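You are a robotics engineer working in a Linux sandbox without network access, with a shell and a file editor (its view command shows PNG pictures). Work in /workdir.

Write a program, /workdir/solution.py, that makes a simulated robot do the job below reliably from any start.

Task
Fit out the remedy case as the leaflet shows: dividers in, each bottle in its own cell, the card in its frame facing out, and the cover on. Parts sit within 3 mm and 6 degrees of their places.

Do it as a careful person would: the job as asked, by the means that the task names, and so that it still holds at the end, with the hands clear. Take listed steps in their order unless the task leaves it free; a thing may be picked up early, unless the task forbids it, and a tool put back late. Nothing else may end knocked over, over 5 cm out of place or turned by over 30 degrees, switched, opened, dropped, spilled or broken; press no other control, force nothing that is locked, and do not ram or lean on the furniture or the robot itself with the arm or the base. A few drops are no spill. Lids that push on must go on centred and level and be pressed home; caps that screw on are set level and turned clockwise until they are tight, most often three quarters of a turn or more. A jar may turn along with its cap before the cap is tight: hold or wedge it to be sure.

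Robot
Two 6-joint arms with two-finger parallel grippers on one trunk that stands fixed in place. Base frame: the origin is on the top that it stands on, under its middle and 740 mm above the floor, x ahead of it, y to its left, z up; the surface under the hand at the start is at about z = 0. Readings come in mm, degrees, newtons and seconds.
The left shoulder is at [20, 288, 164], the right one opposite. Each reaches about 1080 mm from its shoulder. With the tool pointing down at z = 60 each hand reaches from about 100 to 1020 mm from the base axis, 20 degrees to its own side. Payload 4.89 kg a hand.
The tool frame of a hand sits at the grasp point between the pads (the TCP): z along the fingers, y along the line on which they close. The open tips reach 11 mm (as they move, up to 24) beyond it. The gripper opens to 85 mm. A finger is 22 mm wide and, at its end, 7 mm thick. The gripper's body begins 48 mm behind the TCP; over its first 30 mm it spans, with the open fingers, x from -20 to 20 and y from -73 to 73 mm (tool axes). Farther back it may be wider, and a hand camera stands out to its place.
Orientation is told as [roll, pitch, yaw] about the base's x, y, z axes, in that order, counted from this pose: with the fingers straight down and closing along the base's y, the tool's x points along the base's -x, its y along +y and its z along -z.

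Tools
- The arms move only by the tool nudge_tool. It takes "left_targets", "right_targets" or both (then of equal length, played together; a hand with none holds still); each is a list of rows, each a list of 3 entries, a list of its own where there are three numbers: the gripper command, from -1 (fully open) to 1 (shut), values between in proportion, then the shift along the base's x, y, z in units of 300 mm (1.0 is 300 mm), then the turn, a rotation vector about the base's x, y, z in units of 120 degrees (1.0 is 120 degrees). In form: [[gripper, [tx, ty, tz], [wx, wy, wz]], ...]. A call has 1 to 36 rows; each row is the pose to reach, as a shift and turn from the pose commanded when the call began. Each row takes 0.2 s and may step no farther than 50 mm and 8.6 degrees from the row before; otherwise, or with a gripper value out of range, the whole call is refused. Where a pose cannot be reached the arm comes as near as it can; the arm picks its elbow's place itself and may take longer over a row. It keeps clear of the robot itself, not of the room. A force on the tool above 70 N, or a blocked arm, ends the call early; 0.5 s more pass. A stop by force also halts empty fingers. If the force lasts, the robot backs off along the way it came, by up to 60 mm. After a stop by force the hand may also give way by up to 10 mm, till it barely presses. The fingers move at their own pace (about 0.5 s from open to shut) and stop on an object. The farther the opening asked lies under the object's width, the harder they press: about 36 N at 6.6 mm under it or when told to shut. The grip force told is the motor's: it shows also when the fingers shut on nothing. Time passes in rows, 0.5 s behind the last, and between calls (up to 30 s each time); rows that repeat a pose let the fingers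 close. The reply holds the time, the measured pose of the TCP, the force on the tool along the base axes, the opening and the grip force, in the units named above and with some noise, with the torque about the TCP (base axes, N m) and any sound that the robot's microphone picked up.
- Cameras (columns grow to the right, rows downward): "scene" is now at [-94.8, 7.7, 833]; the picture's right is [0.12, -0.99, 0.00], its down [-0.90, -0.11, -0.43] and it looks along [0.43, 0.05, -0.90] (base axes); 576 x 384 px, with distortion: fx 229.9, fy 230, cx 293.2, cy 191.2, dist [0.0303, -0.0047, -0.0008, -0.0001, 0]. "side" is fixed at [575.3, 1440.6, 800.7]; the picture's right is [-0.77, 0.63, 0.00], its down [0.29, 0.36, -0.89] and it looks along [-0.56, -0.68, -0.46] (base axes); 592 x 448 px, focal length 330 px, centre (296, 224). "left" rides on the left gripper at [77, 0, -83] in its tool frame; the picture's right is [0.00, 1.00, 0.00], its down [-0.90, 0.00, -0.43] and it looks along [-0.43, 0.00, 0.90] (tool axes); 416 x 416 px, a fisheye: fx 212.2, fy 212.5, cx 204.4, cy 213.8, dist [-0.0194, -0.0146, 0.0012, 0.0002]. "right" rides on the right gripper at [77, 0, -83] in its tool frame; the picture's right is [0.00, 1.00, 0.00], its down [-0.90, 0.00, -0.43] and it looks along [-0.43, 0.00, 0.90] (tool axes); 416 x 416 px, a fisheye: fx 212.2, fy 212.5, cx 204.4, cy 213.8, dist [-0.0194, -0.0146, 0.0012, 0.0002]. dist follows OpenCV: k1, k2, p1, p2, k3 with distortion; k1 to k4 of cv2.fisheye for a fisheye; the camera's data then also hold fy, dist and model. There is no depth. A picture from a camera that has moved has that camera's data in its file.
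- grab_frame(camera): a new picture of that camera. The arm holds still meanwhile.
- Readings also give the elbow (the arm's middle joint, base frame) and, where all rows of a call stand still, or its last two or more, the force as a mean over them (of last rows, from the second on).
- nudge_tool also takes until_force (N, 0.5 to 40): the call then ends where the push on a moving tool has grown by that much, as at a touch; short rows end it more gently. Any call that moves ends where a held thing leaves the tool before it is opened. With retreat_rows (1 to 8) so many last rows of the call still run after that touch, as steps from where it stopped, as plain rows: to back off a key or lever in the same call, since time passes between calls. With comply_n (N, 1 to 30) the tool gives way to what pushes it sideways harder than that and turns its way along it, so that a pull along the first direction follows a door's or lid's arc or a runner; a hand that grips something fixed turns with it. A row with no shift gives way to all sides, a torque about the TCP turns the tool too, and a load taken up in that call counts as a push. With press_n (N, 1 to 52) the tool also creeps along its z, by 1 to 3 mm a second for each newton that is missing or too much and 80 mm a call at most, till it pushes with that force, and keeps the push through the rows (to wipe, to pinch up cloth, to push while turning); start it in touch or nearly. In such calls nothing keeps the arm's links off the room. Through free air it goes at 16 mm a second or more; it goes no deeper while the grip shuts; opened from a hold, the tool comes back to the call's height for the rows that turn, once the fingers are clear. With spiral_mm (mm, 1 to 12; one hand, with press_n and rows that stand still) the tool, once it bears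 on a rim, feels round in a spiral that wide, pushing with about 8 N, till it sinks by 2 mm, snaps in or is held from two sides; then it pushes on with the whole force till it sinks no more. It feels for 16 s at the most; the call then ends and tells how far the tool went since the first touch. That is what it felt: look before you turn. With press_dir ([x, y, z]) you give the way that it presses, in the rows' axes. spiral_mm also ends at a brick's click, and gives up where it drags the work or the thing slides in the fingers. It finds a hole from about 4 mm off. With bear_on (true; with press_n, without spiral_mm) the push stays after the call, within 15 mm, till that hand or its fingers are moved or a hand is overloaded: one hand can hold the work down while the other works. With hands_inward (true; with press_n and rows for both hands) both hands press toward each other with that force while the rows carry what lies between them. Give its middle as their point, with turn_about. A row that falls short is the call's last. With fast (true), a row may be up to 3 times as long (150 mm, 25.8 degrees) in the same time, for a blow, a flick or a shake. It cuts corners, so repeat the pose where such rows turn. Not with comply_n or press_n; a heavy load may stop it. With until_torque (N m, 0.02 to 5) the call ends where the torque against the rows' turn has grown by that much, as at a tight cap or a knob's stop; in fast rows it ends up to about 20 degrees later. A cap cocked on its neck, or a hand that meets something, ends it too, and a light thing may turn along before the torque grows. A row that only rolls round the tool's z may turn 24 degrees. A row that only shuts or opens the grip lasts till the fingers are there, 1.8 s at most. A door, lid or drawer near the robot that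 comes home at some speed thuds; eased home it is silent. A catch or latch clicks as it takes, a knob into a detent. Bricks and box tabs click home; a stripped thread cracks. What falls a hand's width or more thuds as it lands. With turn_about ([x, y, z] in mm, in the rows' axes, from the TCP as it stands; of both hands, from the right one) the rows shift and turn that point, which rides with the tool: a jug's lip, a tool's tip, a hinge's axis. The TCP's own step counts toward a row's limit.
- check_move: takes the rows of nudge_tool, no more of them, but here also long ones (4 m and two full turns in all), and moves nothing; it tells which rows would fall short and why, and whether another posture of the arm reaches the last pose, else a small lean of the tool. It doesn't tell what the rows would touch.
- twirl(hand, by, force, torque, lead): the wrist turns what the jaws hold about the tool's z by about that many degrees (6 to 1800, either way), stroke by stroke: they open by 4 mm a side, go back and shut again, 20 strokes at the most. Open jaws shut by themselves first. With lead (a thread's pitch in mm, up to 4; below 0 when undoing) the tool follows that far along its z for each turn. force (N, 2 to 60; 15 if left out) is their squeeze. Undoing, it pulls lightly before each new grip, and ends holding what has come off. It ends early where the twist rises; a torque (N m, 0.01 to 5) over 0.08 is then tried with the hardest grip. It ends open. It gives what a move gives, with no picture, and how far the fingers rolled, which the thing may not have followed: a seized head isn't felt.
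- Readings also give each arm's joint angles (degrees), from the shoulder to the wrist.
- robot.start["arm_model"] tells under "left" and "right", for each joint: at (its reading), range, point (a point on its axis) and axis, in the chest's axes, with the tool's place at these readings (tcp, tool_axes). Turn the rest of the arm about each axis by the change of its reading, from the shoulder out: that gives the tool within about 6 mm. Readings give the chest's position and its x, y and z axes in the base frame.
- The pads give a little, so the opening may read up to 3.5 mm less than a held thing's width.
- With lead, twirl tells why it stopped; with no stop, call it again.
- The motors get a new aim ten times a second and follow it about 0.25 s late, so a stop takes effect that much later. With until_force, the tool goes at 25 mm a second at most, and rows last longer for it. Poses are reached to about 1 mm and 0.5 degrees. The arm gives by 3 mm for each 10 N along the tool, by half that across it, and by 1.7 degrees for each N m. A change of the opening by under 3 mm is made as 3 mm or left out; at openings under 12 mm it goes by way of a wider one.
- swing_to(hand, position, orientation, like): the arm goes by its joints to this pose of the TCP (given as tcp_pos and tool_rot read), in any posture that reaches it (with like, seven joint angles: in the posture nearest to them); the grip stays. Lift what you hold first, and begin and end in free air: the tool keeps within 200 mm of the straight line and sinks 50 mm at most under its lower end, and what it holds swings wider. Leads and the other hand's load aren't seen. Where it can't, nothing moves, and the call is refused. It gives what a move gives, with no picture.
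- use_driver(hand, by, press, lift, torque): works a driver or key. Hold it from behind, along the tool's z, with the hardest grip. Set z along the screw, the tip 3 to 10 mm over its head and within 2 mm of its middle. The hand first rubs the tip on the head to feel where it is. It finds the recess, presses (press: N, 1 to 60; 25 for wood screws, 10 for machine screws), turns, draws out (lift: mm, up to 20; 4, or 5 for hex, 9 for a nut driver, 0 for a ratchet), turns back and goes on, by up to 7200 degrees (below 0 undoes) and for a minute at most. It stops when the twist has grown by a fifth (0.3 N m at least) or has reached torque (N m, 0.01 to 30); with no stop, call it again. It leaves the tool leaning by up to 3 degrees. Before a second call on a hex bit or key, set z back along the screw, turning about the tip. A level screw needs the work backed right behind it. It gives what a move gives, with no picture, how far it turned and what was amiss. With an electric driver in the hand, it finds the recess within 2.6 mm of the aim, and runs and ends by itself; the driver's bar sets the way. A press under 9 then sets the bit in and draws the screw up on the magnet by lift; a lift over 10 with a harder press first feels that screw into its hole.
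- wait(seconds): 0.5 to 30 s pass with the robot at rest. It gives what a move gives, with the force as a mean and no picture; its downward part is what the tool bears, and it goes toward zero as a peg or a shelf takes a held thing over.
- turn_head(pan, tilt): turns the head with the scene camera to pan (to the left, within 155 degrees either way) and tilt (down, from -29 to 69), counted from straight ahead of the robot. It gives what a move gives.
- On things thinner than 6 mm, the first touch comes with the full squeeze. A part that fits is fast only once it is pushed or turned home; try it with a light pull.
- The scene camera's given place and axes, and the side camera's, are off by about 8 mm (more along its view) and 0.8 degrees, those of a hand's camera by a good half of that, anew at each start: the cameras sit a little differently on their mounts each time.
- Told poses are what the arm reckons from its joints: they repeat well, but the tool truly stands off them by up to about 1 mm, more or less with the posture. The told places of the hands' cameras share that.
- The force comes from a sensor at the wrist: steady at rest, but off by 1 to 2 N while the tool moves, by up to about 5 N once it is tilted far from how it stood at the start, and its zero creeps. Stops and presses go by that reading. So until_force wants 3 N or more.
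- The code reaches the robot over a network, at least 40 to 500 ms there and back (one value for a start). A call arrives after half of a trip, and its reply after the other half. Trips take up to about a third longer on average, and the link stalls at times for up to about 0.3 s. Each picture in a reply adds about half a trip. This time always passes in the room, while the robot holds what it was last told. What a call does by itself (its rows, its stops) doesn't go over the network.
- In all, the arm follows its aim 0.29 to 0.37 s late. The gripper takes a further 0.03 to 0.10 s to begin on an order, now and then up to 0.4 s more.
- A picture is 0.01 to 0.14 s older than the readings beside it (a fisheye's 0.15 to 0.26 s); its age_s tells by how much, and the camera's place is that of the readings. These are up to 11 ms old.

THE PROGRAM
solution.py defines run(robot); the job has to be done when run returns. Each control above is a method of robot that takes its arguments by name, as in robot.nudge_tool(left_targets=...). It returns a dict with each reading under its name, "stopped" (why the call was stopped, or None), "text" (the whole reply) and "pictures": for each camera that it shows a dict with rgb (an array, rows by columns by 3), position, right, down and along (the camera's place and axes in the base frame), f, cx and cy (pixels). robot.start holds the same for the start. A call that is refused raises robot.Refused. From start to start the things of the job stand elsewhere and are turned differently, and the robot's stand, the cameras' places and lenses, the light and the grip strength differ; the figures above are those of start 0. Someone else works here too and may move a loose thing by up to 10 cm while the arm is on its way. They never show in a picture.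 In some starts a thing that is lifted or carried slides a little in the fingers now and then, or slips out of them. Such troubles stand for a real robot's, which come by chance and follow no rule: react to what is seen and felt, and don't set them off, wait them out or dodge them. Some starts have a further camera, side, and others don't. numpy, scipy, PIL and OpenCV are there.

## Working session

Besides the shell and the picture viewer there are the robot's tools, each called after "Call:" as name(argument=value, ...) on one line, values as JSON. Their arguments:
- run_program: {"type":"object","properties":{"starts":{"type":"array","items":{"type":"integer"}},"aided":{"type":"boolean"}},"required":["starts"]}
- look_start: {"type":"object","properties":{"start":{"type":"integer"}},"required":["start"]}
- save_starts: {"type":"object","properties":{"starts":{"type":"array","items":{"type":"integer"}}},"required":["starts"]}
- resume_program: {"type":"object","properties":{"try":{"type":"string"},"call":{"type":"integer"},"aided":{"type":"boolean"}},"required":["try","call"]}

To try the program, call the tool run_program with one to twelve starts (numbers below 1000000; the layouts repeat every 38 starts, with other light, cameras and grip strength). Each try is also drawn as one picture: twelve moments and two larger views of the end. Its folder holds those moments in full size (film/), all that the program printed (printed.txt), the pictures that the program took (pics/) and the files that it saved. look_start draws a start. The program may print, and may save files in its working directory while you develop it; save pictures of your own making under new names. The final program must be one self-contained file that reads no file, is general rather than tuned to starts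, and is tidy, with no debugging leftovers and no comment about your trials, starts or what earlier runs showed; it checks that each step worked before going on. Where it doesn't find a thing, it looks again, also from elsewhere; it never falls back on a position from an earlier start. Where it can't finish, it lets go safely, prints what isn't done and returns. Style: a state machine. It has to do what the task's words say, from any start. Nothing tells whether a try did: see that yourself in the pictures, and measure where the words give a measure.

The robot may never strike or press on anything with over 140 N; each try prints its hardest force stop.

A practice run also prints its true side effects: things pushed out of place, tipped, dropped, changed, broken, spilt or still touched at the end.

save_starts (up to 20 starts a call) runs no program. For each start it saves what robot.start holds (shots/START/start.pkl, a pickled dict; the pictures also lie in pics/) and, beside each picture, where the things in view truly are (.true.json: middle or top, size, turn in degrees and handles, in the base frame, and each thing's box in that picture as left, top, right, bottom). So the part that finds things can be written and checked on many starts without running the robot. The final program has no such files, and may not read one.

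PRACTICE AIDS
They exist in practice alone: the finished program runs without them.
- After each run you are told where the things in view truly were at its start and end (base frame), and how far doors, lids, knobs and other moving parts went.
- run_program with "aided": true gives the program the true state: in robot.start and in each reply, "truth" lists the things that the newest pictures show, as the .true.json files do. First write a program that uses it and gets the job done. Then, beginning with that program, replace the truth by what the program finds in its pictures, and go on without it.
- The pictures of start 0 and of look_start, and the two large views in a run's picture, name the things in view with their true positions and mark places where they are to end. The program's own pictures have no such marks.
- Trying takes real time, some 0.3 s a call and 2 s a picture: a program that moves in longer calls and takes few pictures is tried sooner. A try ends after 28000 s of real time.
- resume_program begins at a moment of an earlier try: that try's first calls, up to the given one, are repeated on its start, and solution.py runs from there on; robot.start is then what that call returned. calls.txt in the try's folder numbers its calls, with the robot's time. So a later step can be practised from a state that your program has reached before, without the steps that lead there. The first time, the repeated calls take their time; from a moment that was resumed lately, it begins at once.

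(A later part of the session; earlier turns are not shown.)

```bash
cd /workdir; cat src/a_head.py src/b_parts.py src/c_gripper.py
```

```text
"""Fits out the remedy case: dividers, bottles, card and cover.

All seeing is done with the two hand cameras, by fitting models of the parts to the pictures.
Lengths are in mm, angles in degrees, poses are 4 x 4 matrices in the base frame.
"""
import copy
import heapq
import itertools
from dataclasses import dataclass
from enum import Enum, auto
from functools import cache, cached_property

import cv2
import numpy as np
from numpy.linalg import inv, norm
from scipy import ndimage
from scipy.optimize import least_squares, linear_sum_assignment
from scipy.spatial.transform import Rotation


# ---------------------------------------------------------------- geometry

def frame(x=0.0, y=0.0, z=0.0, yaw=0.0, pitch=0.0, roll=0.0):
    pose = np.eye(4)
    pose[:3, :3] = Rotation.from_euler("xyz", [roll, pitch, yaw], degrees=True).as_matrix()
    pose[:3, 3] = x, y, z
    return pose


def small_move(step):
    """The pose of a shift (first three numbers) and a rotation vector (last three)."""
    pose = np.eye(4)
    pose[:3, :3] = Rotation.from_rotvec(np.radians(step[3:6])).as_matrix()
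    pose[:3, 3] = step[:3]
    return pose


def shifted(pose, shift):
    moved = pose.copy()
    moved[:3, 3] += shift
    return moved


def raised(pose, height):
    return shifted(pose, [0, 0, height])


def apply(pose, points):
    return np.asarray(points, float) @ pose[:3, :3].T + pose[:3, 3]


def turn_between(start, end):
    return Rotation.from_matrix(end[:3, :3] @ start[:3, :3].T).as_rotvec(degrees=True)


def gap_between(start, end):
    return norm(end[:3, 3] - start[:3, 3])


def blend(start, end, share):
    pose = shifted(start, share * (end[:3, 3] - start[:3, 3]))
    pose[:3, :3] = Rotation.from_rotvec(np.radians(share * turn_between(start, end))).as_matrix() @ start[:3, :3]
    return pose


def yaw_of(pose):
    """Heading of a pose, taken from its y axis so that a pitch does not affect it."""
    return np.degrees(np.arctan2(-pose[0, 1], pose[1, 1]))


def tilt_of(pose):
    return np.degrees(np.arccos(np.clip(pose[2, 2], -1, 1)))


def wrap(angle):
    return (angle + 180) % 360 - 180


def unit(vectors):
    return vectors / (norm(vectors, axis=-1, keepdims=True) + 1e-12)


class Solid:
    """A thing made of boxes: (x0, x1, y0, y1, z0, z1, tone of the top, tone of the sides).

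    The tones tell how bright it looks in the picture layer that it is seen by.
    """

    def __init__(self, boxes, layer="pale", background=2.5):
        table = np.array([(*box, 0, 0)[:8] for box in boxes], float)
        self.low = np.minimum(table[:, 0:6:2], table[:, 1:6:2])
        self.high = np.maximum(table[:, 0:6:2], table[:, 1:6:2])
        self.tones, self.layer, self.background = table[:, 6:], layer, background

    def cast(self, origin, rays):
        """For each ray, the multiple of it at which it meets the solid, and the tone there."""
        with np.errstate(divide="ignore", invalid="ignore"):
            first = (self.low - origin).T[:, None] / rays.T[..., None]
            second = (self.high - origin).T[:, None] / rays.T[..., None]
        entries = np.minimum(first, second)
        enter, leave = entries.max(0), np.maximum(first, second).min(0)
        enter = np.where((enter <= leave) & (enter > 0), enter, np.inf)
        rows, box = np.arange(len(rays)), enter.argmin(1)
        reach, on_side = enter[rows, box], entries[:, rows, box].argmax(0) != 2
        return reach, np.where(np.isfinite(reach), self.tones[box, on_side.astype(int)], self.background)

    def distance(self, points):
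        """How far the nearest of the points is from the solid; below zero if it is inside."""
        beyond = np.maximum(self.low.T[:, None] - points.T[..., None], points.T[..., None] - self.high.T[:, None])
        return (norm(np.maximum(beyond, 0), axis=0) + np.minimum(beyond.max(0), 0)).min(initial=np.inf)

    @cached_property
    def edges(self):
        points, directions = [], []
        for low, high, axis in ((low, high, axis) for low, high in zip(self.low, self.high) for axis in range(3)):
            length = high[axis] - low[axis]
            count = max(2 if length > 3 else 1, round(length / 4))
            others = [other for other in range(3) if other != axis]
            for corner in itertools.product(*[(low[other], high[other]) for other in others]):
                line = np.empty((count, 3))
                line[:, axis], line[:, others] = low[axis] + (np.arange(count) + 0.5) * length / count, corner
                points.append(line)
                directions.append(np.tile(np.eye(3)[axis], (count, 1)))
        return np.concatenate(points), np.concatenate(directions)

    def outline(self, origin):
        """Points along the edges, and the edges' directions."""
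        return self.edges


class Lathe:
    """A thing made of cylinders round its z axis: (radius, z0, z1, tone)."""

    def __init__(self, cylinders, layer=None):
        self.radii, self.bottoms, self.tops, self.tones = np.array([(*row, 0)[:4] for row in cylinders], float).T
        self.layer = layer

    def cast(self, origin, rays):
        flat = np.maximum((rays[:, :2] ** 2).sum(1), 1e-12)[:, None]
        nearest = -(rays[:, :2] @ origin[:2])[:, None] / flat
        with np.errstate(divide="ignore", invalid="ignore"):
            half = np.sqrt(nearest ** 2 - (origin[:2] @ origin[:2] - self.radii ** 2) / flat)
            first, second = (self.bottoms - origin[2]) / rays[:, 2:], (self.tops - origin[2]) / rays[:, 2:]
        enter = np.maximum(nearest - half, np.minimum(first, second))
        leave = np.minimum(nearest + half, np.maximum(first, second))
        enter = np.where((enter <= leave) & (enter > 0), enter, np.inf)
        reach = enter.min(1)
        return reach, np.where(np.isfinite(reach), self.tones[enter.argmin(1)], 0.0)

    def distance(self, points):
        aside = norm(points[:, :2], axis=1)[:, None] - self.radii
        along = np.maximum(self.bottoms - points[:, 2:], points[:, 2:] - self.tops)
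        outside = np.hypot(np.maximum(aside, 0), np.maximum(along, 0))
        return (outside + np.minimum(np.maximum(aside, along), 0)).min(initial=np.inf)

    @cached_property
    def edges(self):
        points, directions = [], []
        for radius, bottom, top in zip(self.radii, self.bottoms, self.tops):
            angles = np.linspace(0, 2 * np.pi, 4 * round(radius * 0.6), endpoint=False)
            ring = np.c_[np.cos(angles), np.sin(angles), 0 * angles]
            points += [ring * radius + [0, 0, z] for z in (bottom, top)]
            directions += [np.cross([0, 0, 1], ring)] * 2
        return np.concatenate(points), np.concatenate(directions)

    def outline(self, origin):
        """Points along the rims and along the sides as seen from origin, and their directions."""
        points, directions = [self.edges[0]], [self.edges[1]]
        bearing, distance = np.arctan2(origin[1], origin[0]), norm(origin[:2])
        for radius, bottom, top in zip(self.radii, self.bottoms, self.tops):
            heights = np.arange(bottom + 1.5, top, 3.0)
            for angle in bearing + np.arccos(min(radius / (distance + 1e-9), 1)) * np.array([-1, 1]):
                points.append(np.outer(heights, [0, 0, 1]) + radius * np.array([np.cos(angle), np.sin(angle), 0]))
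                directions.append(np.tile([0.0, 0, 1], (len(heights), 1)))
        return np.concatenate(points), np.concatenate(directions)


def clearance(body, pose, obstacles, enough=30.0):
    """The smallest gap between a body and the obstacles (body, pose), counted up to `enough`."""
    own = apply(pose, body.edges[0])
    gap = enough
    for other, other_pose in obstacles:
        theirs = apply(other_pose, other.edges[0])
        low, high = np.maximum(own.min(0), theirs.min(0)) - gap, np.minimum(own.max(0), theirs.max(0)) + gap
        if (low < high).all():
            near_own, near_theirs = (points[((points > low) & (points < high)).all(1)] for points in (own, theirs))
            gap = min(gap, other.distance(apply(inv(other_pose), near_own)), body.distance(apply(inv(pose), near_theirs)))
        if gap < 0:
            break
    return gap


# ---------------------------------------------------------------- the parts

PALE, WALNUT, BRASS, SHADOW = (5.0, 4.0), (2.0, 1.0), (4.5, 3.5), (0.5, 0.5)
FLOOR_Z, WALL_Z, LINER_Z = 8.0, 40.0, 48.0
LONG_SLOTS, SHORT_SLOTS = (22.0, -22.0), (0.0, 44.0, -44.0)
LONG, SHORT, DIVIDER_HEIGHT = 179.0, 135.0, 32.0
CARD_WIDTH, CARD_HEIGHT = 60.0, 42.0
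FRAME_Y, FRAME_FLOOR_Z, FRAME_TOP_Z = -78.4, 14.0, 36.0
COVER_HEIGHT, KNOB_TOP = 80.0, 104.0
RACK_Z, RACK_PITCH = 6.0, 36.0

DARK, BULB, WHITE, LABEL, COLLAR = 0.0, 0.2, 0.5, 4.0, 5.0
PROFILES = {
    "dropper": [(16.7, 3.5, 44, LABEL), (16.7, 44, 50, DARK), (12, 50, 60, DARK), (11.6, 60, 74.5, COLLAR),
                (5.5, 74.5, 103, BULB)],
    "spray": [(15.7, 3.5, 50.5, LABEL), (15.7, 50.5, 55, DARK), (11, 55, 62, DARK), (11.1, 62, 75, COLLAR),
              (8, 75, 93, WHITE)],
    "pill": [(17.1, 3.5, 43, LABEL), (17.1, 43, 47, DARK), (12, 47, 54, DARK), (13.1, 54, 69, COLLAR)],
}
# The leaflet's rows from the back to the front, each from left to right.
ROWS = [("dropper", ("red", "yellow", "blue", "green")),
        ("spray", ("green", "yellow", "red", "blue")),
        ("pill", ("blue", "green", "yellow", "red"))]
COLOURS = ROWS[0][1]


def between_slots(end, slots, width):
    """The stretches from -end to end that remain when slots of that width are cut out."""
    cuts = [-end] + [slot + side * width / 2 for slot in sorted(slots) for side in (-1, 1)] + [end]
    return list(zip(cuts[::2], cuts[1::2]))


def moved_boxes(boxes, place):
    """The boxes at a place that is turned by a multiple of 90 degrees."""
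    return [(*apply(place, np.reshape(box[:6], (3, 2)).T).T.round(6).ravel(), *box[6:]) for box in boxes]


def case_boxes():
    """The case: x to the right and y to the back as seen from its card frame, z up from the table."""
    boxes = [(-96, 96, -74, 74, 0, FLOOR_Z, 1.5, 1.0), (-34, 34, -74, -77, 11, FRAME_TOP_Z, *BRASS),
             (-34, 34, -74, -82, 11, FRAME_FLOOR_Z, *BRASS)]
    for side in (-1, 1):
        boxes += [(-96, 96, side * 68, side * 74, 0, WALL_Z, *WALNUT),
                  (side * 90, side * 96, -74, 74, 0, WALL_Z, *WALNUT),
                  (side * 31, side * 34, -74, -82, 11, FRAME_TOP_Z, *BRASS),
                  (side * 26, side * 34, -80, -82, 11, FRAME_TOP_Z, *BRASS),
                  (-89, 89, side * 64.1, side * 68, FLOOR_Z, WALL_Z - 0.5, *SHADOW),
                  (side * 86.1, side * 90, -67, 67, FLOOR_Z, WALL_Z - 0.5, *SHADOW)]
        for z0, z1, width, trim in ((FLOOR_Z, WALL_Z, 4.6, 0.0), (WALL_Z, LINER_Z, 5.4, 0.5)):
            boxes += [(x0, x1, side * 64, side * (68 - trim), z0, z1, *PALE)
                      for x0, x1 in between_slots(90 - trim, SHORT_SLOTS, width)]
            boxes += [(side * 86, side * (90 - trim), y0, y1, z0, z1, *PALE)
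                      for y0, y1 in between_slots(68 - trim, LONG_SLOTS, width)]
    return boxes


def divider_boxes(length):
    """A divider: x along it, z up from its lower edge."""
    middle, tones = DIVIDER_HEIGHT / 2, (5.5, 4.0)
    if length == LONG:
        return [(-length / 2, length / 2, -2, 2, 0, middle, 3.5, 4.0)] + [
            (x0, x1, -2, 2, middle, DIVIDER_HEIGHT, *tones) for x0, x1 in between_slots(length / 2, SHORT_SLOTS, 5.4)]
    return [(-length / 2, length / 2, -2, 2, middle, DIVIDER_HEIGHT, *tones)] + [
        (x0, x1, -2, 2, 0, middle, *tones) for x0, x1 in between_slots(length / 2, LONG_SLOTS, 4.6)]


CASE_BODY = Solid([(-96, 96, -74, 74, 0, FLOOR_Z), (-34, 34, -74, -82, 0, FRAME_TOP_Z)] + [
    box for side in (-1, 1) for box in (
        (-96, 96, side * 64, side * 74, 0, WALL_Z), (side * 86, side * 96, -74, 74, 0, WALL_Z),
        (-90, 90, side * 64, side * 68, 0, LINER_Z), (side * 86, side * 90, -68, 68, 0, LINER_Z))])
CASE_BLOCK = Solid([(-96, 96, -74, 74, 0, LINER_Z - 3)])
# The rack: y runs from the card to the long dividers.
RACK_BOXES = [(-50, 50, -120, 84, 0, RACK_Z, 2.6, 2.0), (16, 28, -120, 84, RACK_Z, 16, 3.0, 2.0),
              (-16, -28, -120, 84, RACK_Z, 16, 3.0, 2.0)]
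RACK_BODY = Solid(RACK_BOXES)
# The leaflet's board: its foot lies along y at the origin, and it leans toward +x.
LEAFLET_LEAN, LEAFLET_WIDTH = 28.0, 426.0
LEAFLET_BODY = Solid([(0, 40, -LEAFLET_WIDTH / 2 - 8, LEAFLET_WIDTH / 2 + 8, 0, 380)])

ANY_YAW = tuple(range(0, 360, 15))


@dataclass(eq=False)
class Part:
    name: str
    kind: str
    looks: list                 # models by which it is seen
    body: object                # model by which it is kept clear of
    home: np.ndarray            # its place in the case's frame
    tips_z: float               # how high above its foot the finger tips take it
    width: float                # its width there
    grip_yaws: tuple            # from where it can be taken
    home_yaws: tuple            # how it may be turned at its place
    boxes: list = None
    in_rack: np.ndarray = None  # its place in the rack's frame
    pose: np.ndarray = None
    origin: np.ndarray = None   # where it stood when it was last taken
    fitted: bool = False
    tries: int = 0

    @property
    def is_bottle(self):
        return self.kind in PROFILES

    @property
    def colour(self):
        return self.looks[0].layer


def make_parts():
    """The parts in the leaflet's order."""
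    parts = []
    homes = [frame(0, y, FLOOR_Z) for y in LONG_SLOTS] + [frame(x, 0, FLOOR_Z, 90) for x in SHORT_SLOTS]
    for index, home in enumerate(homes):
        boxes = divider_boxes(LONG if index < 2 else SHORT)
        name = f"long divider {index + 1}" if index < 2 else f"short divider {index - 1}"
        parts.append(Part(name, "divider", [Solid(boxes)], Solid(boxes), home, 11, 4, (0, 180), (0, 180),
                          boxes, frame(0, RACK_PITCH * (2 - index), RACK_Z)))
    for row, (kind, colours) in enumerate(ROWS):
        radius, collar_z = next(cylinder[:2] for cylinder in PROFILES[kind] if cylinder[3] == COLLAR)
        for column, colour in enumerate(colours):
            body = Lathe(PROFILES[kind], colour)
            home = frame(44 * column - 66, 44 - 44 * row, FLOOR_Z)
            parts.append(Part(f"{colour} {kind} bottle", kind, [body], body, home, collar_z + 1, 2 * radius, ANY_YAW, ANY_YAW))
    # The card has its print toward -y.
    boxes = [(-CARD_WIDTH / 2, CARD_WIDTH / 2, -1, 1, 0, CARD_HEIGHT, 5.5, 5.0)]
    parts.append(Part("card", "card", [Solid(boxes)], Solid(boxes), frame(0, FRAME_Y, FRAME_FLOOR_Z), 25, 2,
                      (0, 180), (0,), boxes, frame(0, -3 * RACK_PITCH, RACK_Z)))
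    box = (-96, 96, -74, 74, 0, COVER_HEIGHT)
    looks = [Solid([(*box, 2.5, 0.5)]), Solid([(*box, 3.0, 3.0)], "walnut", 0.0),
             Lathe([(12.5, KNOB_TOP - 3, KNOB_TOP, COLLAR)], "yellow")]
    parts.append(Part("cover", "cover", looks, Solid([box, (-12, 12, -12, 12, 0, KNOB_TOP)]), frame(0, 0, WALL_Z),
                      83, 25, tuple(range(0, 360, 30)), (0, 180)))
    return parts


# ---------------------------------------------------------------- the gripper

# A hand's pose is that of its TCP with z up along the wrist, x away from the camera and y along
# the line on which the fingers close; with no yaw, pitch or roll the fingers point straight down.
CAMERA_PLACE = np.array([-77.0, 0.0, 82.6])
WRIST_HEIGHT = 242.0
FULLY_OPEN = 85.0


def tip_depth(opening):
    """How far the finger tips reach beyond the TCP."""
    return float(np.interp(opening, [0, 20, 42, 64, 85], [24, 24, 22, 18, 11]))


def tips_z(hand):
    """The height of the lowest corner of nearly shut fingers."""
    return apply(hand, [(side, 0, -tip_depth(0)) for side in (-11, 11)])[:, 2].min()


def finger_boxes(opening):
    half, tip = opening / 2, -tip_depth(opening)
    boxes = [(-20, 20, -42, 42, 54, 90)]
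    for side in (-1, 1):
        boxes += [(-11, 11, side * half, side * (half + 6.5), tip, tip + 10),
                  (-11, 11, side * half, side * (half + 11.5), tip + 10, tip + 42),
                  (-20, 20, side * (half + 4), side * (half + 31), tip + 42, tip + 66),
                  (-20, 20, side * min(half + 4, 14), side * (61 + half / 3), tip + 66, 85)]
    return boxes


@cache
def hand_body(opening):
    """The fingers with the camera and the wrist."""
    return Solid(finger_boxes(opening) + [(-98, -20, -22, 22, 66, 125), (-42, 42, -42, 42, 85, 280)])


def finger_screen(opening):
    """What the fingers hide from the camera."""
    return Solid(finger_boxes(opening + 3))
```

```bash
cd /workdir; cat src/d_vision.py
```

```text
# ---------------------------------------------------------------- seeing

WORK_X, WORK_Y = (-30.0, 700.0), (-520.0, 640.0)


def on_work_area(point):
    return WORK_X[0] < point[0] < WORK_X[1] and WORK_Y[0] < point[1] < WORK_Y[1]


def ramp(values, start, end):
    return np.clip((values - start) / (end - start), 0, 1)


def colour_layers(rgb, table_colour):
    """Splits a picture into layers by colour, with the wooden table as the reference for the light."""
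    red, green, blue = np.moveaxis(rgb * np.float32([1.0, 0.75, 0.55] / table_colour), -1, 0)
    most, least = np.maximum.reduce([red, green, blue]), np.minimum.reduce([red, green, blue])
    excess = {"red": red - 1.8 * green - 0.2,
              "yellow": np.minimum(2.1 * green - blue - 1.2 * red, 3.0 * (red - 0.8 * green)),
              "green": 2.0 * np.minimum(green - 1.15 * red, green - 1.15 * blue),
              "blue": np.minimum(blue - 1.3 * red, 2.5 * (blue - green))}
    layers = {name: 0.7 * np.maximum(values, 0) for name, values in excess.items()}
    layers.update({"is " + name: ramp((values - 0.05) / (most + 0.3), 0.0, 0.12) for name, values in excess.items()})
    layers["is white"] = ramp(least, 0.6, 1.1) * ramp(least / (most + 0.01), 0.6, 0.75)
    layers["is dark"] = ramp(most, 0.9, 0.5)
    layers["pale"] = np.sqrt(np.maximum(0.62 * red + 0.72 * green - 0.3 * blue, 0) + 0.05)
    redness = (red - green) / (red + green + 0.1) - 0.5 * (green - blue) / (green + blue + 0.1)
    layers["walnut"] = cv2.GaussianBlur(5 * np.clip(redness, 0.03, 0.15), None, 1.0)
    return layers


class View:
    """One picture of a hand camera. `camera` is its pose: x right, y down, z along the view."""

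    def __init__(self, picture, camera, screens, table_colour):
        self.rgb = np.asarray(picture["rgb"], np.float32)
        self.focal = np.array([picture["f"], picture.get("fy", picture["f"])], float)
        self.centre = np.array([picture["cx"], picture["cy"]], float)
        self.distortion = np.array(picture["dist"], float)
        self.camera, self.screens = camera, screens
        self.layers = colour_layers(self.rgb, table_colour)

    @property
    def origin(self):
        return self.camera[:3, 3]

    def behind(self, screens):
        """The same view, knowing of further things (body, pose) that may hide others."""
        view = copy.copy(self)
        view.screens = self.screens + screens
        return view

    def lens(self, angle):
        return np.polyval(np.r_[self.distortion[::-1], 1], angle ** 2)

    def project(self, points, camera=None):
        camera = self.camera if camera is None else camera
        local = (np.asarray(points, float) - camera[:3, 3]) @ camera[:3, :3]
        radius = np.hypot(local[..., 0], local[..., 1]) + 1e-9
        angle = np.minimum(np.arctan2(radius, local[..., 2]), 1.4)
        return local[..., :2] * (angle * self.lens(angle) / radius)[..., None] * self.focal + self.centre

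    def rays(self, pixels):
        plane = (np.asarray(pixels, float) - self.centre) / self.focal
        angle = bent = np.minimum(norm(plane, axis=-1), 1.2)
        for _ in range(6):
            angle = bent / self.lens(angle)
        local = np.concatenate([unit(plane) * np.sin(angle)[..., None], np.cos(angle)[..., None]], -1)
        return local @ self.camera[:3, :3].T

    def on_plane(self, pixels, z):
        rays = self.rays(pixels)
        return self.origin + rays * ((z - self.origin[2]) / np.minimum(rays[..., 2], -1e-3))[..., None]

    def sample(self, layer, pixels):
        grid = np.float32(pixels).reshape(-1, pixels.shape[-2], 2)
        values = cv2.remap(self.layers[layer], grid, None, cv2.INTER_CUBIC, borderMode=cv2.BORDER_REPLICATE)
        return values.reshape(pixels.shape[:-1])

    def shows(self, points):
        """Which points lie inside the picture with nothing known in front of them."""
        pixels = self.project(points)
        seen = (norm(pixels - self.centre, axis=1) < 218) & (pixels > 5).all(1)
        seen &= (pixels < np.array(self.rgb.shape[1::-1]) - 6).all(1)
        for body, pose in self.screens:
            back = inv(pose)
            origin = apply(back, self.origin)
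            seen[seen] = body.cast(origin, apply(back, points[seen]) - origin)[0] > 0.99
        return seen

    def from_above(self, layer, z, xs, ys):
        """A layer laid out on the level plane at height z, and where it is valid."""
        points = np.stack(np.broadcast_arrays(xs[None, :], ys[:, None], z), -1)
        coarse = points[::3, ::3]
        seen = self.shows(coarse.reshape(-1, 3)).reshape(coarse.shape[:2])
        return self.sample(layer, self.project(points)), cv2.resize(np.float32(seen), points.shape[1::-1]) > 0.99

    def mean_over(self, layer, points):
        """The mean of a layer over those of the points that are in view, and their share."""
        seen = self.shows(points)
        return float(self.sample(layer, self.project(points)) @ seen / (seen.sum() + 1e-9)), seen.mean()


def match_edges(view, model, pose, search):
    """Looks for a model's outlines within `search` pixels of where they should appear.

    Gives the model's points, the pixels found, the normals in the picture and the edges' strengths.
    """
    origin = apply(inv(pose), view.origin)
    points, directions = model.outline(origin)
    rays = points - origin
    keep = (model.cast(origin, rays)[0] > 0.995) & (norm(np.cross(unit(rays), directions), axis=1) > 0.25)
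    keep[keep] = view.shows(apply(pose, points[keep]))
    points, directions, rays = points[keep], directions[keep], rays[keep]
    aside = unit(np.cross(rays, directions)) * 0.003 * norm(rays, axis=1, keepdims=True)
    (reach_a, tone_a), (reach_b, tone_b) = model.cast(origin, rays + aside), model.cast(origin, rays - aside)
    keep = (abs(tone_a - tone_b) >= 1.5) & (np.minimum(reach_a, reach_b) < 1.05)
    if not keep.any():
        return np.empty((0, 3)), np.empty((0, 2)), np.empty((0, 2)), np.empty(0)
    points, directions, to_bright = points[keep], directions[keep], (aside * np.sign(tone_a - tone_b)[:, None])[keep]
    pixels = view.project(apply(pose, points))
    tangents = unit(view.project(apply(pose, points + directions * 0.1)) - pixels)
    normals = tangents[:, ::-1] * [1, -1]
    normals *= np.sign(((view.project(apply(pose, points + to_bright)) - pixels) * normals).sum(1))[:, None]
    distinct = np.unique(np.round(np.c_[pixels / 2, normals]), axis=0, return_index=True)[1]
    points, pixels, tangents, normals = points[distinct], pixels[distinct], tangents[distinct], normals[distinct]

    steps = np.arange(-search - 1.5, search + 1.51, 0.25)
    lines = pixels[:, None] + steps[None, :, None] * normals[:, None]
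    profile = np.mean([view.sample(model.layer, lines + side * tangents[:, None]) for side in (-1, 0, 1)], 0)
    slope = 4 * ndimage.gaussian_filter1d(profile, 2.5, axis=1, order=1, mode="nearest")
    inner = slope[:, 1:-1]
    is_peak = (inner >= slope[:, :-2]) & (inner > slope[:, 2:]) & (abs(steps[1:-1]) <= search)
    best = (is_peak * inner * np.exp(-0.5 * (steps[1:-1] / search) ** 2)).argmax(1)
    rows = np.arange(len(points))
    before, peak, after = slope[rows, best], slope[rows, best + 1], slope[rows, best + 2]
    offset = steps[best + 1] + 0.25 * np.clip((after - before) / (4 * peak - 2 * before - 2 * after + 1e-9), -1, 1)
    return points, pixels + offset[:, None] * normals, normals, np.maximum(peak, 0) * is_peak[rows, best]


@dataclass
class Fit:
    pose: np.ndarray
    quality: float       # the share of the outline that was found
    count: int           # the number of points on the outline that are in view
    mount: np.ndarray    # the correction of the camera's place on the hand

    @property
    def merit(self):
        return self.quality * self.count / (self.count + 15)


ON_TABLE = (30, 30, 0, 0, 0, 20)


def fit_model(views, models, pose, freedom=ON_TABLE, searches=(6, 3, 2), mount_freedom=(0,) * 6):
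    """Moves a thing until the outlines of its models agree with the pictures.

    `freedom` tells how far the pose may be off along and about its own axes, `mount_freedom` the
    same for the camera on the hand. The last unknown is how much bright areas spread in a picture.
    """
    spread = np.r_[freedom, mount_freedom, 0.5]
    free, values = spread > 0, np.zeros(13)
    for search in searches:
        matches = []
        for view, model in itertools.product(views, models):
            corrected = view.behind([])
            corrected.camera = view.camera @ small_move(values[6:12])
            matches.append((view, *match_edges(corrected, model, pose @ small_move(values), search)))
        strengths = np.concatenate([match[4] for match in matches])
        if len(strengths) < 8:
            return Fit(pose, 0.0, len(strengths), np.eye(4))

        def misses(guess):
            values[free] = guess
            moved, mount = pose @ small_move(values), small_move(values[6:12])
            return values[12] + np.concatenate([
                ((view.project(apply(moved, points), view.camera @ mount) - found) * normals).sum(1)
                for view, points, found, normals, _ in matches])

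        def costs(guess):
            miss, scale = misses(guess), max(search / 5, 0.5)
            softened = np.sign(miss) * scale * np.sqrt(np.log1p((miss / scale) ** 2))
            return np.r_[softened * np.clip(strengths / 0.06, 0, 1), guess / spread[free]]

        miss = misses(least_squares(costs, values[free], max_nfev=12).x)
    quality = float(np.mean((abs(miss) < 1.0) * np.clip(strengths / 0.04, 0, 1)))
    return Fit(pose @ small_move(values), quality, len(miss), small_move(values[6:12]))


def best_fit(views, models, guesses, freedom=ON_TABLE, searches=(6, 3, 2)):
    fits = [fit_model(views, models, guess, freedom, searches) for guess in guesses]
    return max(fits, key=lambda fit: fit.merit, default=Fit(None, 0.0, 0, np.eye(4)))


def guess_by_bars(views, bars, z, count, yaws=range(0, 360, 3)):
    """Poses at which bright level bars (x0, x1, y0, y1) at height z match the pictures best."""
    cell = 2.5
    origins = np.array([view.origin for view in views])
    xs, ys = (np.arange(max(low - 100, centres.min() - 330), min(high + 100, centres.max() + 330), cell)
              for (low, high), centres in zip((WORK_X, WORK_Y), origins.T))
    total, weights = np.zeros((2, len(ys), len(xs)), np.float32)
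    for view in views:
        plane, seen = view.from_above("pale", z, xs, ys)
        ridges = np.tanh((cv2.GaussianBlur(plane, None, 0.8) - cv2.GaussianBlur(plane, None, 3.5)) / 0.08)
        offset = np.hypot(xs[None, :] - view.origin[0], ys[:, None] - view.origin[1])
        weight = np.float32(seen / (1 + (offset / 200) ** 4))
        total, weights = total + ridges * weight, weights + weight
    ridges = total / (weights + 0.03)
    half = int(np.abs(bars).max() * 1.42 / cell) + 1
    dots = np.concatenate([np.linspace([x0, y0, 0], [x1, y1, 0], 80) for x0, x1, y0, y1 in bars])
    found = []
    for yaw in yaws:
        pattern = np.zeros((2 * half + 1, 2 * half + 1), np.float32)
        columns, rows = (np.round(apply(frame(yaw=yaw), dots)[:, :2] / cell).astype(int) + half).T
        pattern[rows, columns] = 1
        scores = cv2.filter2D(ridges, -1, pattern / pattern.sum(), borderType=cv2.BORDER_CONSTANT)
        row, column = np.unravel_index(scores.argmax(), scores.shape)
        found.append((scores[row, column], xs[column], ys[row], yaw))
    chosen = []
    for _, x, y, yaw in sorted(found, reverse=True):
        if all(np.hypot(x - other[0], y - other[1]) > 15 or abs(wrap(yaw - other[2])) > 12 for other in chosen):
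            chosen.append((x, y, yaw))
    return [frame(x, y, 0, yaw) for x, y, yaw in chosen[:count]]


def grid_points(xs, ys, zs):
    return np.array(list(itertools.product(xs, ys, zs)), float)


def guess_case(views):
    """Poses at which the pale liner of the case may be; they may be off by a half turn."""
    ring = [(-88, 88, side * 66, side * 66) for side in (-1, 1)] + [(side * 88, side * 88, -66, 66) for side in (-1, 1)]
    return guess_by_bars(views, ring, LINER_Z - 4, 3, range(0, 180, 3))


def find_cover(views, cover, z, allowed):
    """Finds the cover with its rim at height z by its knob, the one yellow disc that all views show there."""
    disc = grid_points((-7, 0, 7), (-7, 0, 7), (0,))

    def yellowness(place):
        means, shares = np.array([view.mean_over("is yellow", place + disc) for view in views]).T
        return means @ shares / (shares.sum() + 1)

    spots = [view.on_plane(centre, z + KNOB_TOP) for view in views for centre in blob_centres(view, "yellow", 25)]
    knob = max(filter(allowed, spots), key=yellowness, default=None)
    if knob is None:
        return Fit(None, 0.0, 0, np.eye(4))
    corners = np.array([(96, 74, 0), (-96, 74, 0), (-96, -74, 0), (96, -74, 0)])
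    sides = np.linspace(corners, np.roll(corners, 1, 0), 24, axis=1)[:, 2:-2]

    def contrast(pose):
        within, beyond = (apply(raised(pose, COVER_HEIGHT), sides * scale) for scale in (0.95, 1.05))
        total = 0.0
        for view, layer in itertools.product(views, ("pale", "walnut")):
            steps = view.sample(layer, view.project(within)) - view.sample(layer, view.project(beyond))
            total += abs((np.tanh(steps / 0.15) * view.shows(beyond.reshape(-1, 3)).reshape(4, -1)).sum(1)).sum()
        return total

    guesses = sorted((frame(*knob[:2], z, yaw) for yaw in range(0, 180, 3)), key=contrast)
    return best_fit(views, cover.looks, guesses[-3:])


def find_leaflet(views):
    """The pose of the leaflet's board, by the white along its foot and its sides."""
    def border(inset):
        half = LEAFLET_WIDTH / 2 - inset
        corners = [(0, -half, 150), (0, -half, inset), (0, half, inset), (0, half, 150)]
        return np.concatenate([np.linspace(start, end, 12) for start, end in zip(corners, corners[1:])])

    places = grid_points(range(440, 760, 8), range(-400, 500, 15), (0,))
    scores = np.zeros(len(places))
    for view, (inset, sign) in itertools.product(views, ((10, 1), (-10, -1))):
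        points = places[:, None] + apply(frame(pitch=LEAFLET_LEAN), border(inset))
        scores += sign * view.sample("is white", view.project(points)).sum(1)
    return frame(*places[scores.argmax()], pitch=LEAFLET_LEAN)


def blob_centres(view, colour, least_area=5):
    mask = np.uint8(view.layers["is " + colour] > 0.6)
    _, _, stats, centres = cv2.connectedComponentsWithStats(mask)
    return [centre for centre, area in zip(centres[1:], stats[1:, cv2.CC_STAT_AREA]) if area >= least_area]


def match_bottle(view, body, pose, reach):
    """Compares a drawing of a bottle with the picture, shifted by up to `reach` pixels.

    Gives the agreement (about 1 at most), the number of pixels compared and the best shift.
    """
    corners = view.project(apply(pose, grid_points((-18, 18), (-18, 18), (0, body.tops.max()))))
    low = np.maximum(corners.min(0).astype(int) - 3, reach)
    high = np.minimum(corners.max(0).astype(int) + 4, np.array(view.rgb.shape[1::-1]) - reach)
    if (high - low < 6).any():
        return 0.0, 0, np.zeros(2)
    pixels = np.stack(np.meshgrid(np.arange(low[0], high[0]), np.arange(low[1], high[1])), -1)
    rays = view.rays(pixels.reshape(-1, 2))
    distance, tone = body.cast(apply(inv(pose), view.origin), rays @ pose[:3, :3])
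    hit = np.isfinite(distance)
    seen = hit.copy()
    seen[hit] = view.shows(view.origin + rays[hit] * distance[hit, None])
    if seen.sum() < max(25, 0.35 * hit.sum()):
        return 0.0, 0, np.zeros(2)
    hit, seen, tone = (values.reshape(pixels.shape[:2]) for values in (hit, seen, tone))
    window = np.s_[low[1] - reach:high[1] + reach, low[0] - reach:high[0] + reach]
    tinted, white, dark = (view.layers["is " + name][window] for name in (body.layer, "white", "dark"))
    regions = [(seen & (tone == COLLAR), 2 * tinted - 1),
               (seen & (tone == LABEL), 2 * np.maximum(tinted, 0.85 * white) - 1),
               (seen & (tone == DARK), dark * (1 - tinted) - 0.7 * tinted - white),
               (seen & (tone == BULB), 2.5 * (dark * (1.5 - tinted) - 0.5 - 0.5 * white)),
               (seen & (tone == WHITE), 1.5 * (2 * white - 1)),
               (ndimage.binary_dilation(hit, iterations=3) & ~ndimage.binary_dilation(hit), -tinted)]
    scores = sum(cv2.matchTemplate(layer, np.float32(mask), cv2.TM_CCORR) for mask, layer in regions)
    row, column = np.unravel_index(scores.argmax(), scores.shape)
    return float(scores[row, column] / seen.sum()), int(seen.sum()), np.array([column, row]) - reach


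def slide_bottle(view, body, pose, reaches=(10, 4, 2)):
    """Slides a bottle over the table to where it matches the picture best."""
    agreement = 0.0
    for reach in reaches:
        agreement, area, shift = match_bottle(view, body, pose, reach)
        if not area:
            break
        middle = apply(pose, [0, 0, 45])
        pose = shifted(pose, view.on_plane(view.project(middle) + shift, middle[2]) - middle)
    return agreement, pose


def spot_bottles(views, colour, kinds, allowed, least_rating=2.0):
    """Finds bottles of a colour that stand on the table at allowed places: {kind: pose}."""
    bodies = {kind: Lathe(PROFILES[kind], colour) for kind in kinds}
    guesses = []
    for view in views:
        for centre, z in itertools.product(blob_centres(view, colour), (25, 68)):
            place = view.on_plane(centre, z)
            if not allowed(place) or norm(place[:2] - view.origin[:2]) > 280:
                continue
            for kind, body in bodies.items():
                if not any(kind == other_kind and norm(place[:2] - other[:2, 3]) < 6 for other_kind, other in guesses):
                    agreement, pose = slide_bottle(view, body, frame(*place[:2]), (8, 3))
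                    if agreement > 0.25 and allowed(pose[:3, 3]):
                        guesses.append((kind, pose))
    rated = []
    for kind, pose in guesses:
        near = [view for view in views if norm(pose[:2, 3] - view.origin[:2]) < 330]
        agreements, areas = np.array([match_bottle(view, bodies[kind], pose, 1)[:2] for view in near] + [(0, 0)]).T
        rated.append((np.maximum(agreements, 0) ** 2 @ areas / (areas.sum() + 150) ** 0.5, kind, pose))
    sites = []
    for rating, kind, pose in sorted(rated, key=lambda entry: -entry[0]):
        site = next((site for site in sites if gap_between(site["centre"], pose) < 30), None)
        if site is None:
            sites.append(site := {"centre": pose})
        site.setdefault(kind, (rating, pose))
    ratings = np.array([[site.get(kind, (0,))[0] for site in sites] for kind in kinds])
    pairs = zip(*linear_sum_assignment(ratings, maximize=True))
    return {kinds[row]: sites[column][kinds[row]][1] for row, column in pairs if ratings[row, column] > least_rating}
```

```bash
cd /workdir; cat src/e_arm.py src/f_scene.py
```

```text
# ---------------------------------------------------------------- the arms

WRIST_OFFSET, LEAST_REACH, MOST_REACH, MOST_TWIST = 134.0, 226.0, 860.0, 166.0
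ROW_SHIFT, ROW_TURN, CALL_ROWS = 45.0, 8.0, 36
# The shoulder swings round the arm's base low enough to catch a bottle; x points from the base to it.
SHOULDER_BODY = Solid([(108, 166, -48, 48, 80, 95), (96, 171, -58, 58, 95, 230), (96, 178, -30, 30, 95, 230)])


def subdivide(poses, shift, turn=ROW_TURN):
    """The poses after the first, with more in between so that no step is longer than given."""
    steps = []
    for start, end in zip(poses, poses[1:]):
        count = int(np.ceil(max(gap_between(start, end) / shift, norm(turn_between(start, end)) / turn, 0.1)))
        steps += [blend(start, end, (index + 1) / count) for index in range(count)]
    return steps


def thinned(poses, count=12):
    """No more than so many of the poses, with the last among them."""
    return poses[::-1][::len(poses) // count + 1][::-1]


class Arm:
    def __init__(self, robot, name):
        self.robot, self.name, self.side = robot, name, 1 if name == "left" else -1
        shoulder = robot.start["arm_model"][name]["point"][0]
        self.base = (robot.start["chest position"] + np.array(shoulder) @ robot.start["chest axes"])[:2]
        self.read(robot.start)
        self.aim = self.pose          # the pose that it was last told to take
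        self.opening = FULLY_OPEN     # the opening that it was last told to take
        self.meets_other_arm = False  # whether that ruled out the move that was last checked
        self.mount, self.camera_offsets, self.table_colour = np.eye(4), [], None

    def read(self, reply):
        roll, pitch, yaw = reply[f"{self.name}_tool_rot"]
        self.pose = frame(*reply[f"{self.name}_tcp_pos"], yaw, pitch, roll)
        self.force = np.array(reply.get(f"{self.name}_mean force", reply[f"{self.name}_contact_force"]))
        self.torque = np.array(reply[f"{self.name}_wrist_torque"])
        self.width = reply[f"{self.name}_grip_width"]

    def posture(self, pose):
        """The wrist's distance from the arm's base, the arm's heading and the last joint's twist."""
        wrist = apply(pose, [0, 0, WRIST_HEIGHT])[:2] - self.base
        radius = norm(wrist)
        heading = np.degrees(np.arctan2(wrist[1], wrist[0]) + self.side * np.arcsin(min(WRIST_OFFSET / radius, 1)))
        return radius, heading, wrap(yaw_of(pose) - heading)

    def reaches(self, pose, slack=0):
        radius, _, twist = self.posture(pose)
        return LEAST_REACH - slack < radius < MOST_REACH + slack and abs(twist) < MOST_TWIST + slack - tilt_of(pose) / 3

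    def shoulder(self, pose):
        return frame(*self.base, 0, self.posture(pose)[1] - self.side * 90)

    def parked(self, heading):
        """A pose with the hand high up and the arm swung outward by the heading."""
        return frame(*self.base, 600, self.side * heading) @ frame(390, -self.side * WRIST_OFFSET)

    def arc(self, start, end, bulge):
        """A way round the arm's base that keeps the last joint in its range; it bulges along x."""
        def coordinates(pose):
            x, y = pose[:2, 3] - self.base
            roll, pitch, _ = Rotation.from_matrix(pose[:3, :3]).as_euler("xyz", degrees=True)
            return np.array([np.hypot(x, y), np.arctan2(y, x), pose[2, 3], sum(self.posture(pose)[1:]), pitch, roll])

        first, last = coordinates(start), coordinates(end)
        count = int(max(gap_between(start, end) / 40, abs(last[3] - first[3]) / 7.5)) + 1
        poses = []
        for share in np.arange(1, count) / count:
            radius, bearing, *rest = first + share * (last - first)
            x, y = self.base + radius * np.array([np.cos(bearing), np.sin(bearing)])
            poses.append(frame(x + bulge * np.sin(np.pi * share), y, *rest))
        return poses + [end]

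    def turns_to(self, poses):
        """The turns from the aim to these poses, counting on beyond a half turn."""
        turns = [np.zeros(3)]
        for pose in poses:
            turn = turn_between(self.aim, pose)
            turns.append(min(turn, turn - 360 * unit(turn), key=lambda option: norm(option - turns[-1])))
        return np.array(turns[1:])

    def targets(self, poses):
        grip = 1 - 2 * self.opening / FULLY_OPEN
        return {f"{self.name}_targets": [[grip, ((pose[:3, 3] - self.aim[:3, 3]) / 300).tolist(), (turn / 120).tolist()]
                                         for pose, turn in zip(poses, self.turns_to(poses))]}

    def can_follow(self, poses):
        """Asks the robot whether it can take these poses in turn without meeting itself."""
        try:
            reply = self.robot.check_move(**self.targets(poses))
        except self.robot.Refused:
            return False
        self.meets_other_arm = "other arm" in reply["text"]
        return f"{self.name} hand would fall short" not in reply

    def follow(self, poses, step=ROW_SHIFT, settle=1, **options):
        """Leads the hand through the poses. False if it was stopped or fell short."""
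        rows = subdivide([self.aim, *poses], step) + [poses[-1]] * settle
        while rows:
            too_long = norm(np.diff(self.turns_to(rows[:CALL_ROWS]), axis=0), axis=1) > ROW_TURN + 0.5
            count = np.argmax(np.r_[too_long, True]) + 1
            batch, rows = rows[:count], rows[count:]
            reply = self.robot.nudge_tool(**self.targets(batch), **options)
            self.read(reply)
            miss = max(gap_between(self.pose, batch[-1]), 2 * norm(turn_between(self.pose, batch[-1])))
            if reply["stopped"] or miss > 5:
                self.aim = self.pose
                return False
            self.aim = batch[-1]
        if not options:
            self.aim = blend(self.aim, self.pose, 0.3 if miss < 1.2 else 1.0)
        return True

    def set_opening(self, opening):
        self.opening = float(np.clip(opening, 0, FULLY_OPEN))
        self.read(self.robot.nudge_tool(**self.targets([self.aim] * 3)))

    def snap(self):
        """A picture, with the camera's pose as told and the fingers that stand in it."""
        reply = self.robot.grab_frame(camera=self.name)
        picture = reply["pictures"][self.name]
        camera = frame(*picture["position"])
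        camera[:3, :3] = Rotation.from_matrix(np.array([picture[axis] for axis in ("right", "down", "along")]).T).as_matrix()
        self.camera_offsets.append(camera[:3, 3] - apply(self.pose, CAMERA_PLACE))
        return picture, shifted(camera, -np.mean(self.camera_offsets, 0)), [(finger_screen(self.width), self.pose)]

    def view(self, shot):
        picture, camera, screens = shot
        return View(picture, camera @ self.mount, screens, self.table_colour)

    def look(self):
        return self.view(self.snap())


# ---------------------------------------------------------------- what stands where

ROBOT_BODY = [(Lathe([(48, 0, 110)]), frame()), (Solid([(-100, 76, -24, 24, 100, 120)]), frame()),
              (Lathe([(26, 0, 760)]), frame(-5, 0, 100, pitch=-7)),
              (Lathe([(80, 0, 240)]), frame(60, 420)), (Lathe([(80, 0, 240)]), frame(60, -420))]


def level(pose, z):
    return frame(*pose[:2, 3], z, yaw_of(pose))


def covers(pose, place, half_x, half_y):
    """Whether a place lies over the rectangle round a pose."""
    return pose is not None and (abs(apply(inv(pose), place)[:2]) < (half_x, half_y)).all()


def aligned(pose, reference):
    """The pose, or the same after a half turn, whichever is turned more like the reference."""
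    return pose if abs(wrap(yaw_of(pose) - yaw_of(reference))) < 90 else pose @ frame(yaw=180)


class Scene:
    """The poses of all things as last seen; None for those whose place isn't known."""

    def __init__(self):
        self.parts = make_parts()
        self.bottles = [part for part in self.parts if part.is_bottle]
        self.card, self.cover = self.parts[-2:]
        self.case = self.rack = self.leaflet = None

    def obstacles(self, but=None):
        things = [(CASE_BODY, self.case), (RACK_BODY, self.rack), (LEAFLET_BODY, self.leaflet)]
        things += [(part.body, part.pose) for part in self.parts if part is not but]
        return ROBOT_BODY + [(body, pose) for body, pose in things if pose is not None]

    def screened(self, view, hidden):
        """The view, knowing of the things that may stand in front of the hidden parts."""
        things = [(part.body, part.pose) for part in self.parts if part.pose is not None and part not in hidden]
        if self.case is not None and all(part.is_bottle for part in hidden) and hidden:
            things.append((CASE_BLOCK, self.case))
        return view.behind([(body, pose) for body, pose in things + ROBOT_BODY[:3]
                            if norm(pose[:2, 3] - view.origin[:2]) < 330])

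    def is_free(self, place):
        """Whether a loose part could stand there on the table."""
        at_leaflet = self.leaflet is not None and covers(frame(*self.leaflet[:3, 3]) @ frame(200), place, 205, LEAFLET_WIDTH / 2)
        return (on_work_area(place) and norm(place[:2]) > 55 and not at_leaflet
                and not covers(self.case, place, 104, 82))

    def move_case(self, pose):
        if self.case is not None:
            for part in self.parts:
                if part.fitted:
                    part.pose = pose @ inv(self.case) @ part.pose
        self.case = pose

    def fit_case(self, views, guesses, **options):
        dividers = [part for part in self.parts if part.fitted and part.kind == "divider"]
        model = Solid(case_boxes() + [box for part in dividers for box in moved_boxes(part.boxes, part.home)])
        views = [self.screened(view, dividers) for view in views]
        return best_fit(views, [model], guesses, **options)

    def see_case(self, views):
        """Measures the case again, and looks for it if it has been moved."""
        fit = self.fit_case(views, [self.case], searches=(5, 2, 2))
        if fit.quality < 0.6:
            fit = self.fit_case(views, [fit.pose] + [aligned(guess, self.case) for guess in guess_case(views)])
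        if fit.merit > 0.42:
            self.move_case(fit.pose)
        return fit.merit > 0.42

    def see_rack(self, views):
        """Measures the rack by the parts that stand in it, and looks for it if it has been moved."""
        racked = [part for part in self.parts if part.in_rack is not None]
        model = Solid(RACK_BOXES + [box for part in racked for box in moved_boxes(part.boxes, part.in_rack)])
        views = [self.screened(view, racked) for view in views]
        known = [] if self.rack is None else [self.rack]
        fit = best_fit(views, [model], known)
        if fit.quality < 0.55:
            bars = [(part.body.low.min(), part.body.high[:, 0].max(), *[part.in_rack[1, 3]] * 2) for part in racked]
            guesses = [guess for guess in guess_by_bars(views, bars, RACK_Z + DIVIDER_HEIGHT, 6) if self.is_free(guess[:3, 3])]
            if known:
                guesses = [guess for guess in guesses if gap_between(guess, self.rack) < 160
                           and abs(wrap(yaw_of(guess) - yaw_of(self.rack))) < 60]
            fit = best_fit(views, [model], known + guesses)
        if fit.quality > 0.35:
            self.rack = fit.pose
            for part in racked:
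                part.pose = self.rack @ part.in_rack
        return fit.quality > 0.35

    def see_cover(self, views):
        cover = self.cover
        views = [self.screened(view, [cover]) for view in views]
        fits = [find_cover(views, cover, 0, self.is_free)]
        if cover.origin is not None:
            fits.append(find_cover(views, cover, LINER_Z - 3, lambda place: covers(self.case, place, 80, 60)))
        fit = max(fits, key=lambda fit: fit.merit)
        cover.pose = None if fit.quality < 0.3 else fit.pose if cover.pose is None else aligned(fit.pose, cover.pose)
        return cover.pose is not None

    def is_vacant(self, place, part=None):
        """Whether a bottle could stand there, with all other things where they are known to be."""
        others = [other.pose[:2, 3] for other in self.bottles if other.pose is not None and other is not part]
        return (self.is_free(place) and not covers(self.cover.pose, place, 100, 78)
                and all(norm(place[:2] - other) > 28 for other in others))

    def see_bottles(self, views):
        """Looks for the bottles whose places aren't known."""
        for colour in COLOURS:
            missing = [part for part in self.bottles if part.colour == colour and part.pose is None]
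            if missing:
                found = spot_bottles(views, colour, [part.kind for part in missing], self.is_vacant)
                for part in missing:
                    part.pose = found.get(part.kind)

    def follow_bottles(self, view, centre):
        """Keeps up with the loose bottles round a pose, should one of them have been moved."""
        for part in self.bottles:
            if part.fitted or part.pose is None or gap_between(part.pose, centre) > 160:
                continue
            if match_bottle(self.screened(view, [part]), part.body, part.pose, 4)[0] < 0.3:
                def allowed(place):
                    return norm(place[:2] - part.pose[:2, 3]) < 130 and self.is_vacant(place, part)

                part.pose = spot_bottles([view], part.colour, [part.kind], allowed, 7).get(part.kind, part.pose)

    def see_bottle(self, view, part):
        """Measures a bottle from close by, making sure of its kind."""
        view = self.screened(view, [part])
        matches = {kind: slide_bottle(view, Lathe(profile, part.colour), part.pose) for kind, profile in PROFILES.items()}
        kind = max(matches, key=lambda name: matches[name][0])
        agreement, pose = matches[kind]
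        if kind != part.kind or agreement < 0.3:
            part.pose = None
        if agreement >= 0.3:
            owner = next(other for other in self.bottles if other.kind == kind and other.colour == part.colour)
            if not owner.fitted:
                owner.pose = fit_model([view], owner.looks, pose, (5, 5, 0, 0, 0, 0), (3, 2)).pose
        return part.pose is not None

    def see_part(self, view, part):
        """Measures a part from above before it is taken."""
        self.follow_bottles(view, part.pose)
        if part.is_bottle:
            return self.see_bottle(view, part)
        if part is self.cover:
            return self.see_cover([view])
        if part.in_rack is not None and not self.see_rack([view]):
            return False
        fit = fit_model([self.screened(view, [part])], part.looks, part.pose, (3, 3, 0, 0, 0, 1.5))
        part.pose = fit.pose
        return fit.quality > 0.4

    def offset_in_case(self, views, part):
        """How far a bottle or divider is from its place in the case; infinity if it isn't seen there."""
        views = [self.screened(view, [part]) for view in views]
        pose = home = self.case @ part.home
        if part.is_bottle:
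            agreement, pose = max((slide_bottle(view, part.body, home, (5, 2)) for view in views), key=lambda match: match[0])
        fit = fit_model(views, part.looks, pose, (3, 3, 0, 0, 0, 0), (3, 2))
        if (agreement if part.is_bottle else fit.quality) < 0.4:
            part.pose = None
            return np.inf
        part.pose = fit.pose
        return gap_between(home, fit.pose)
```

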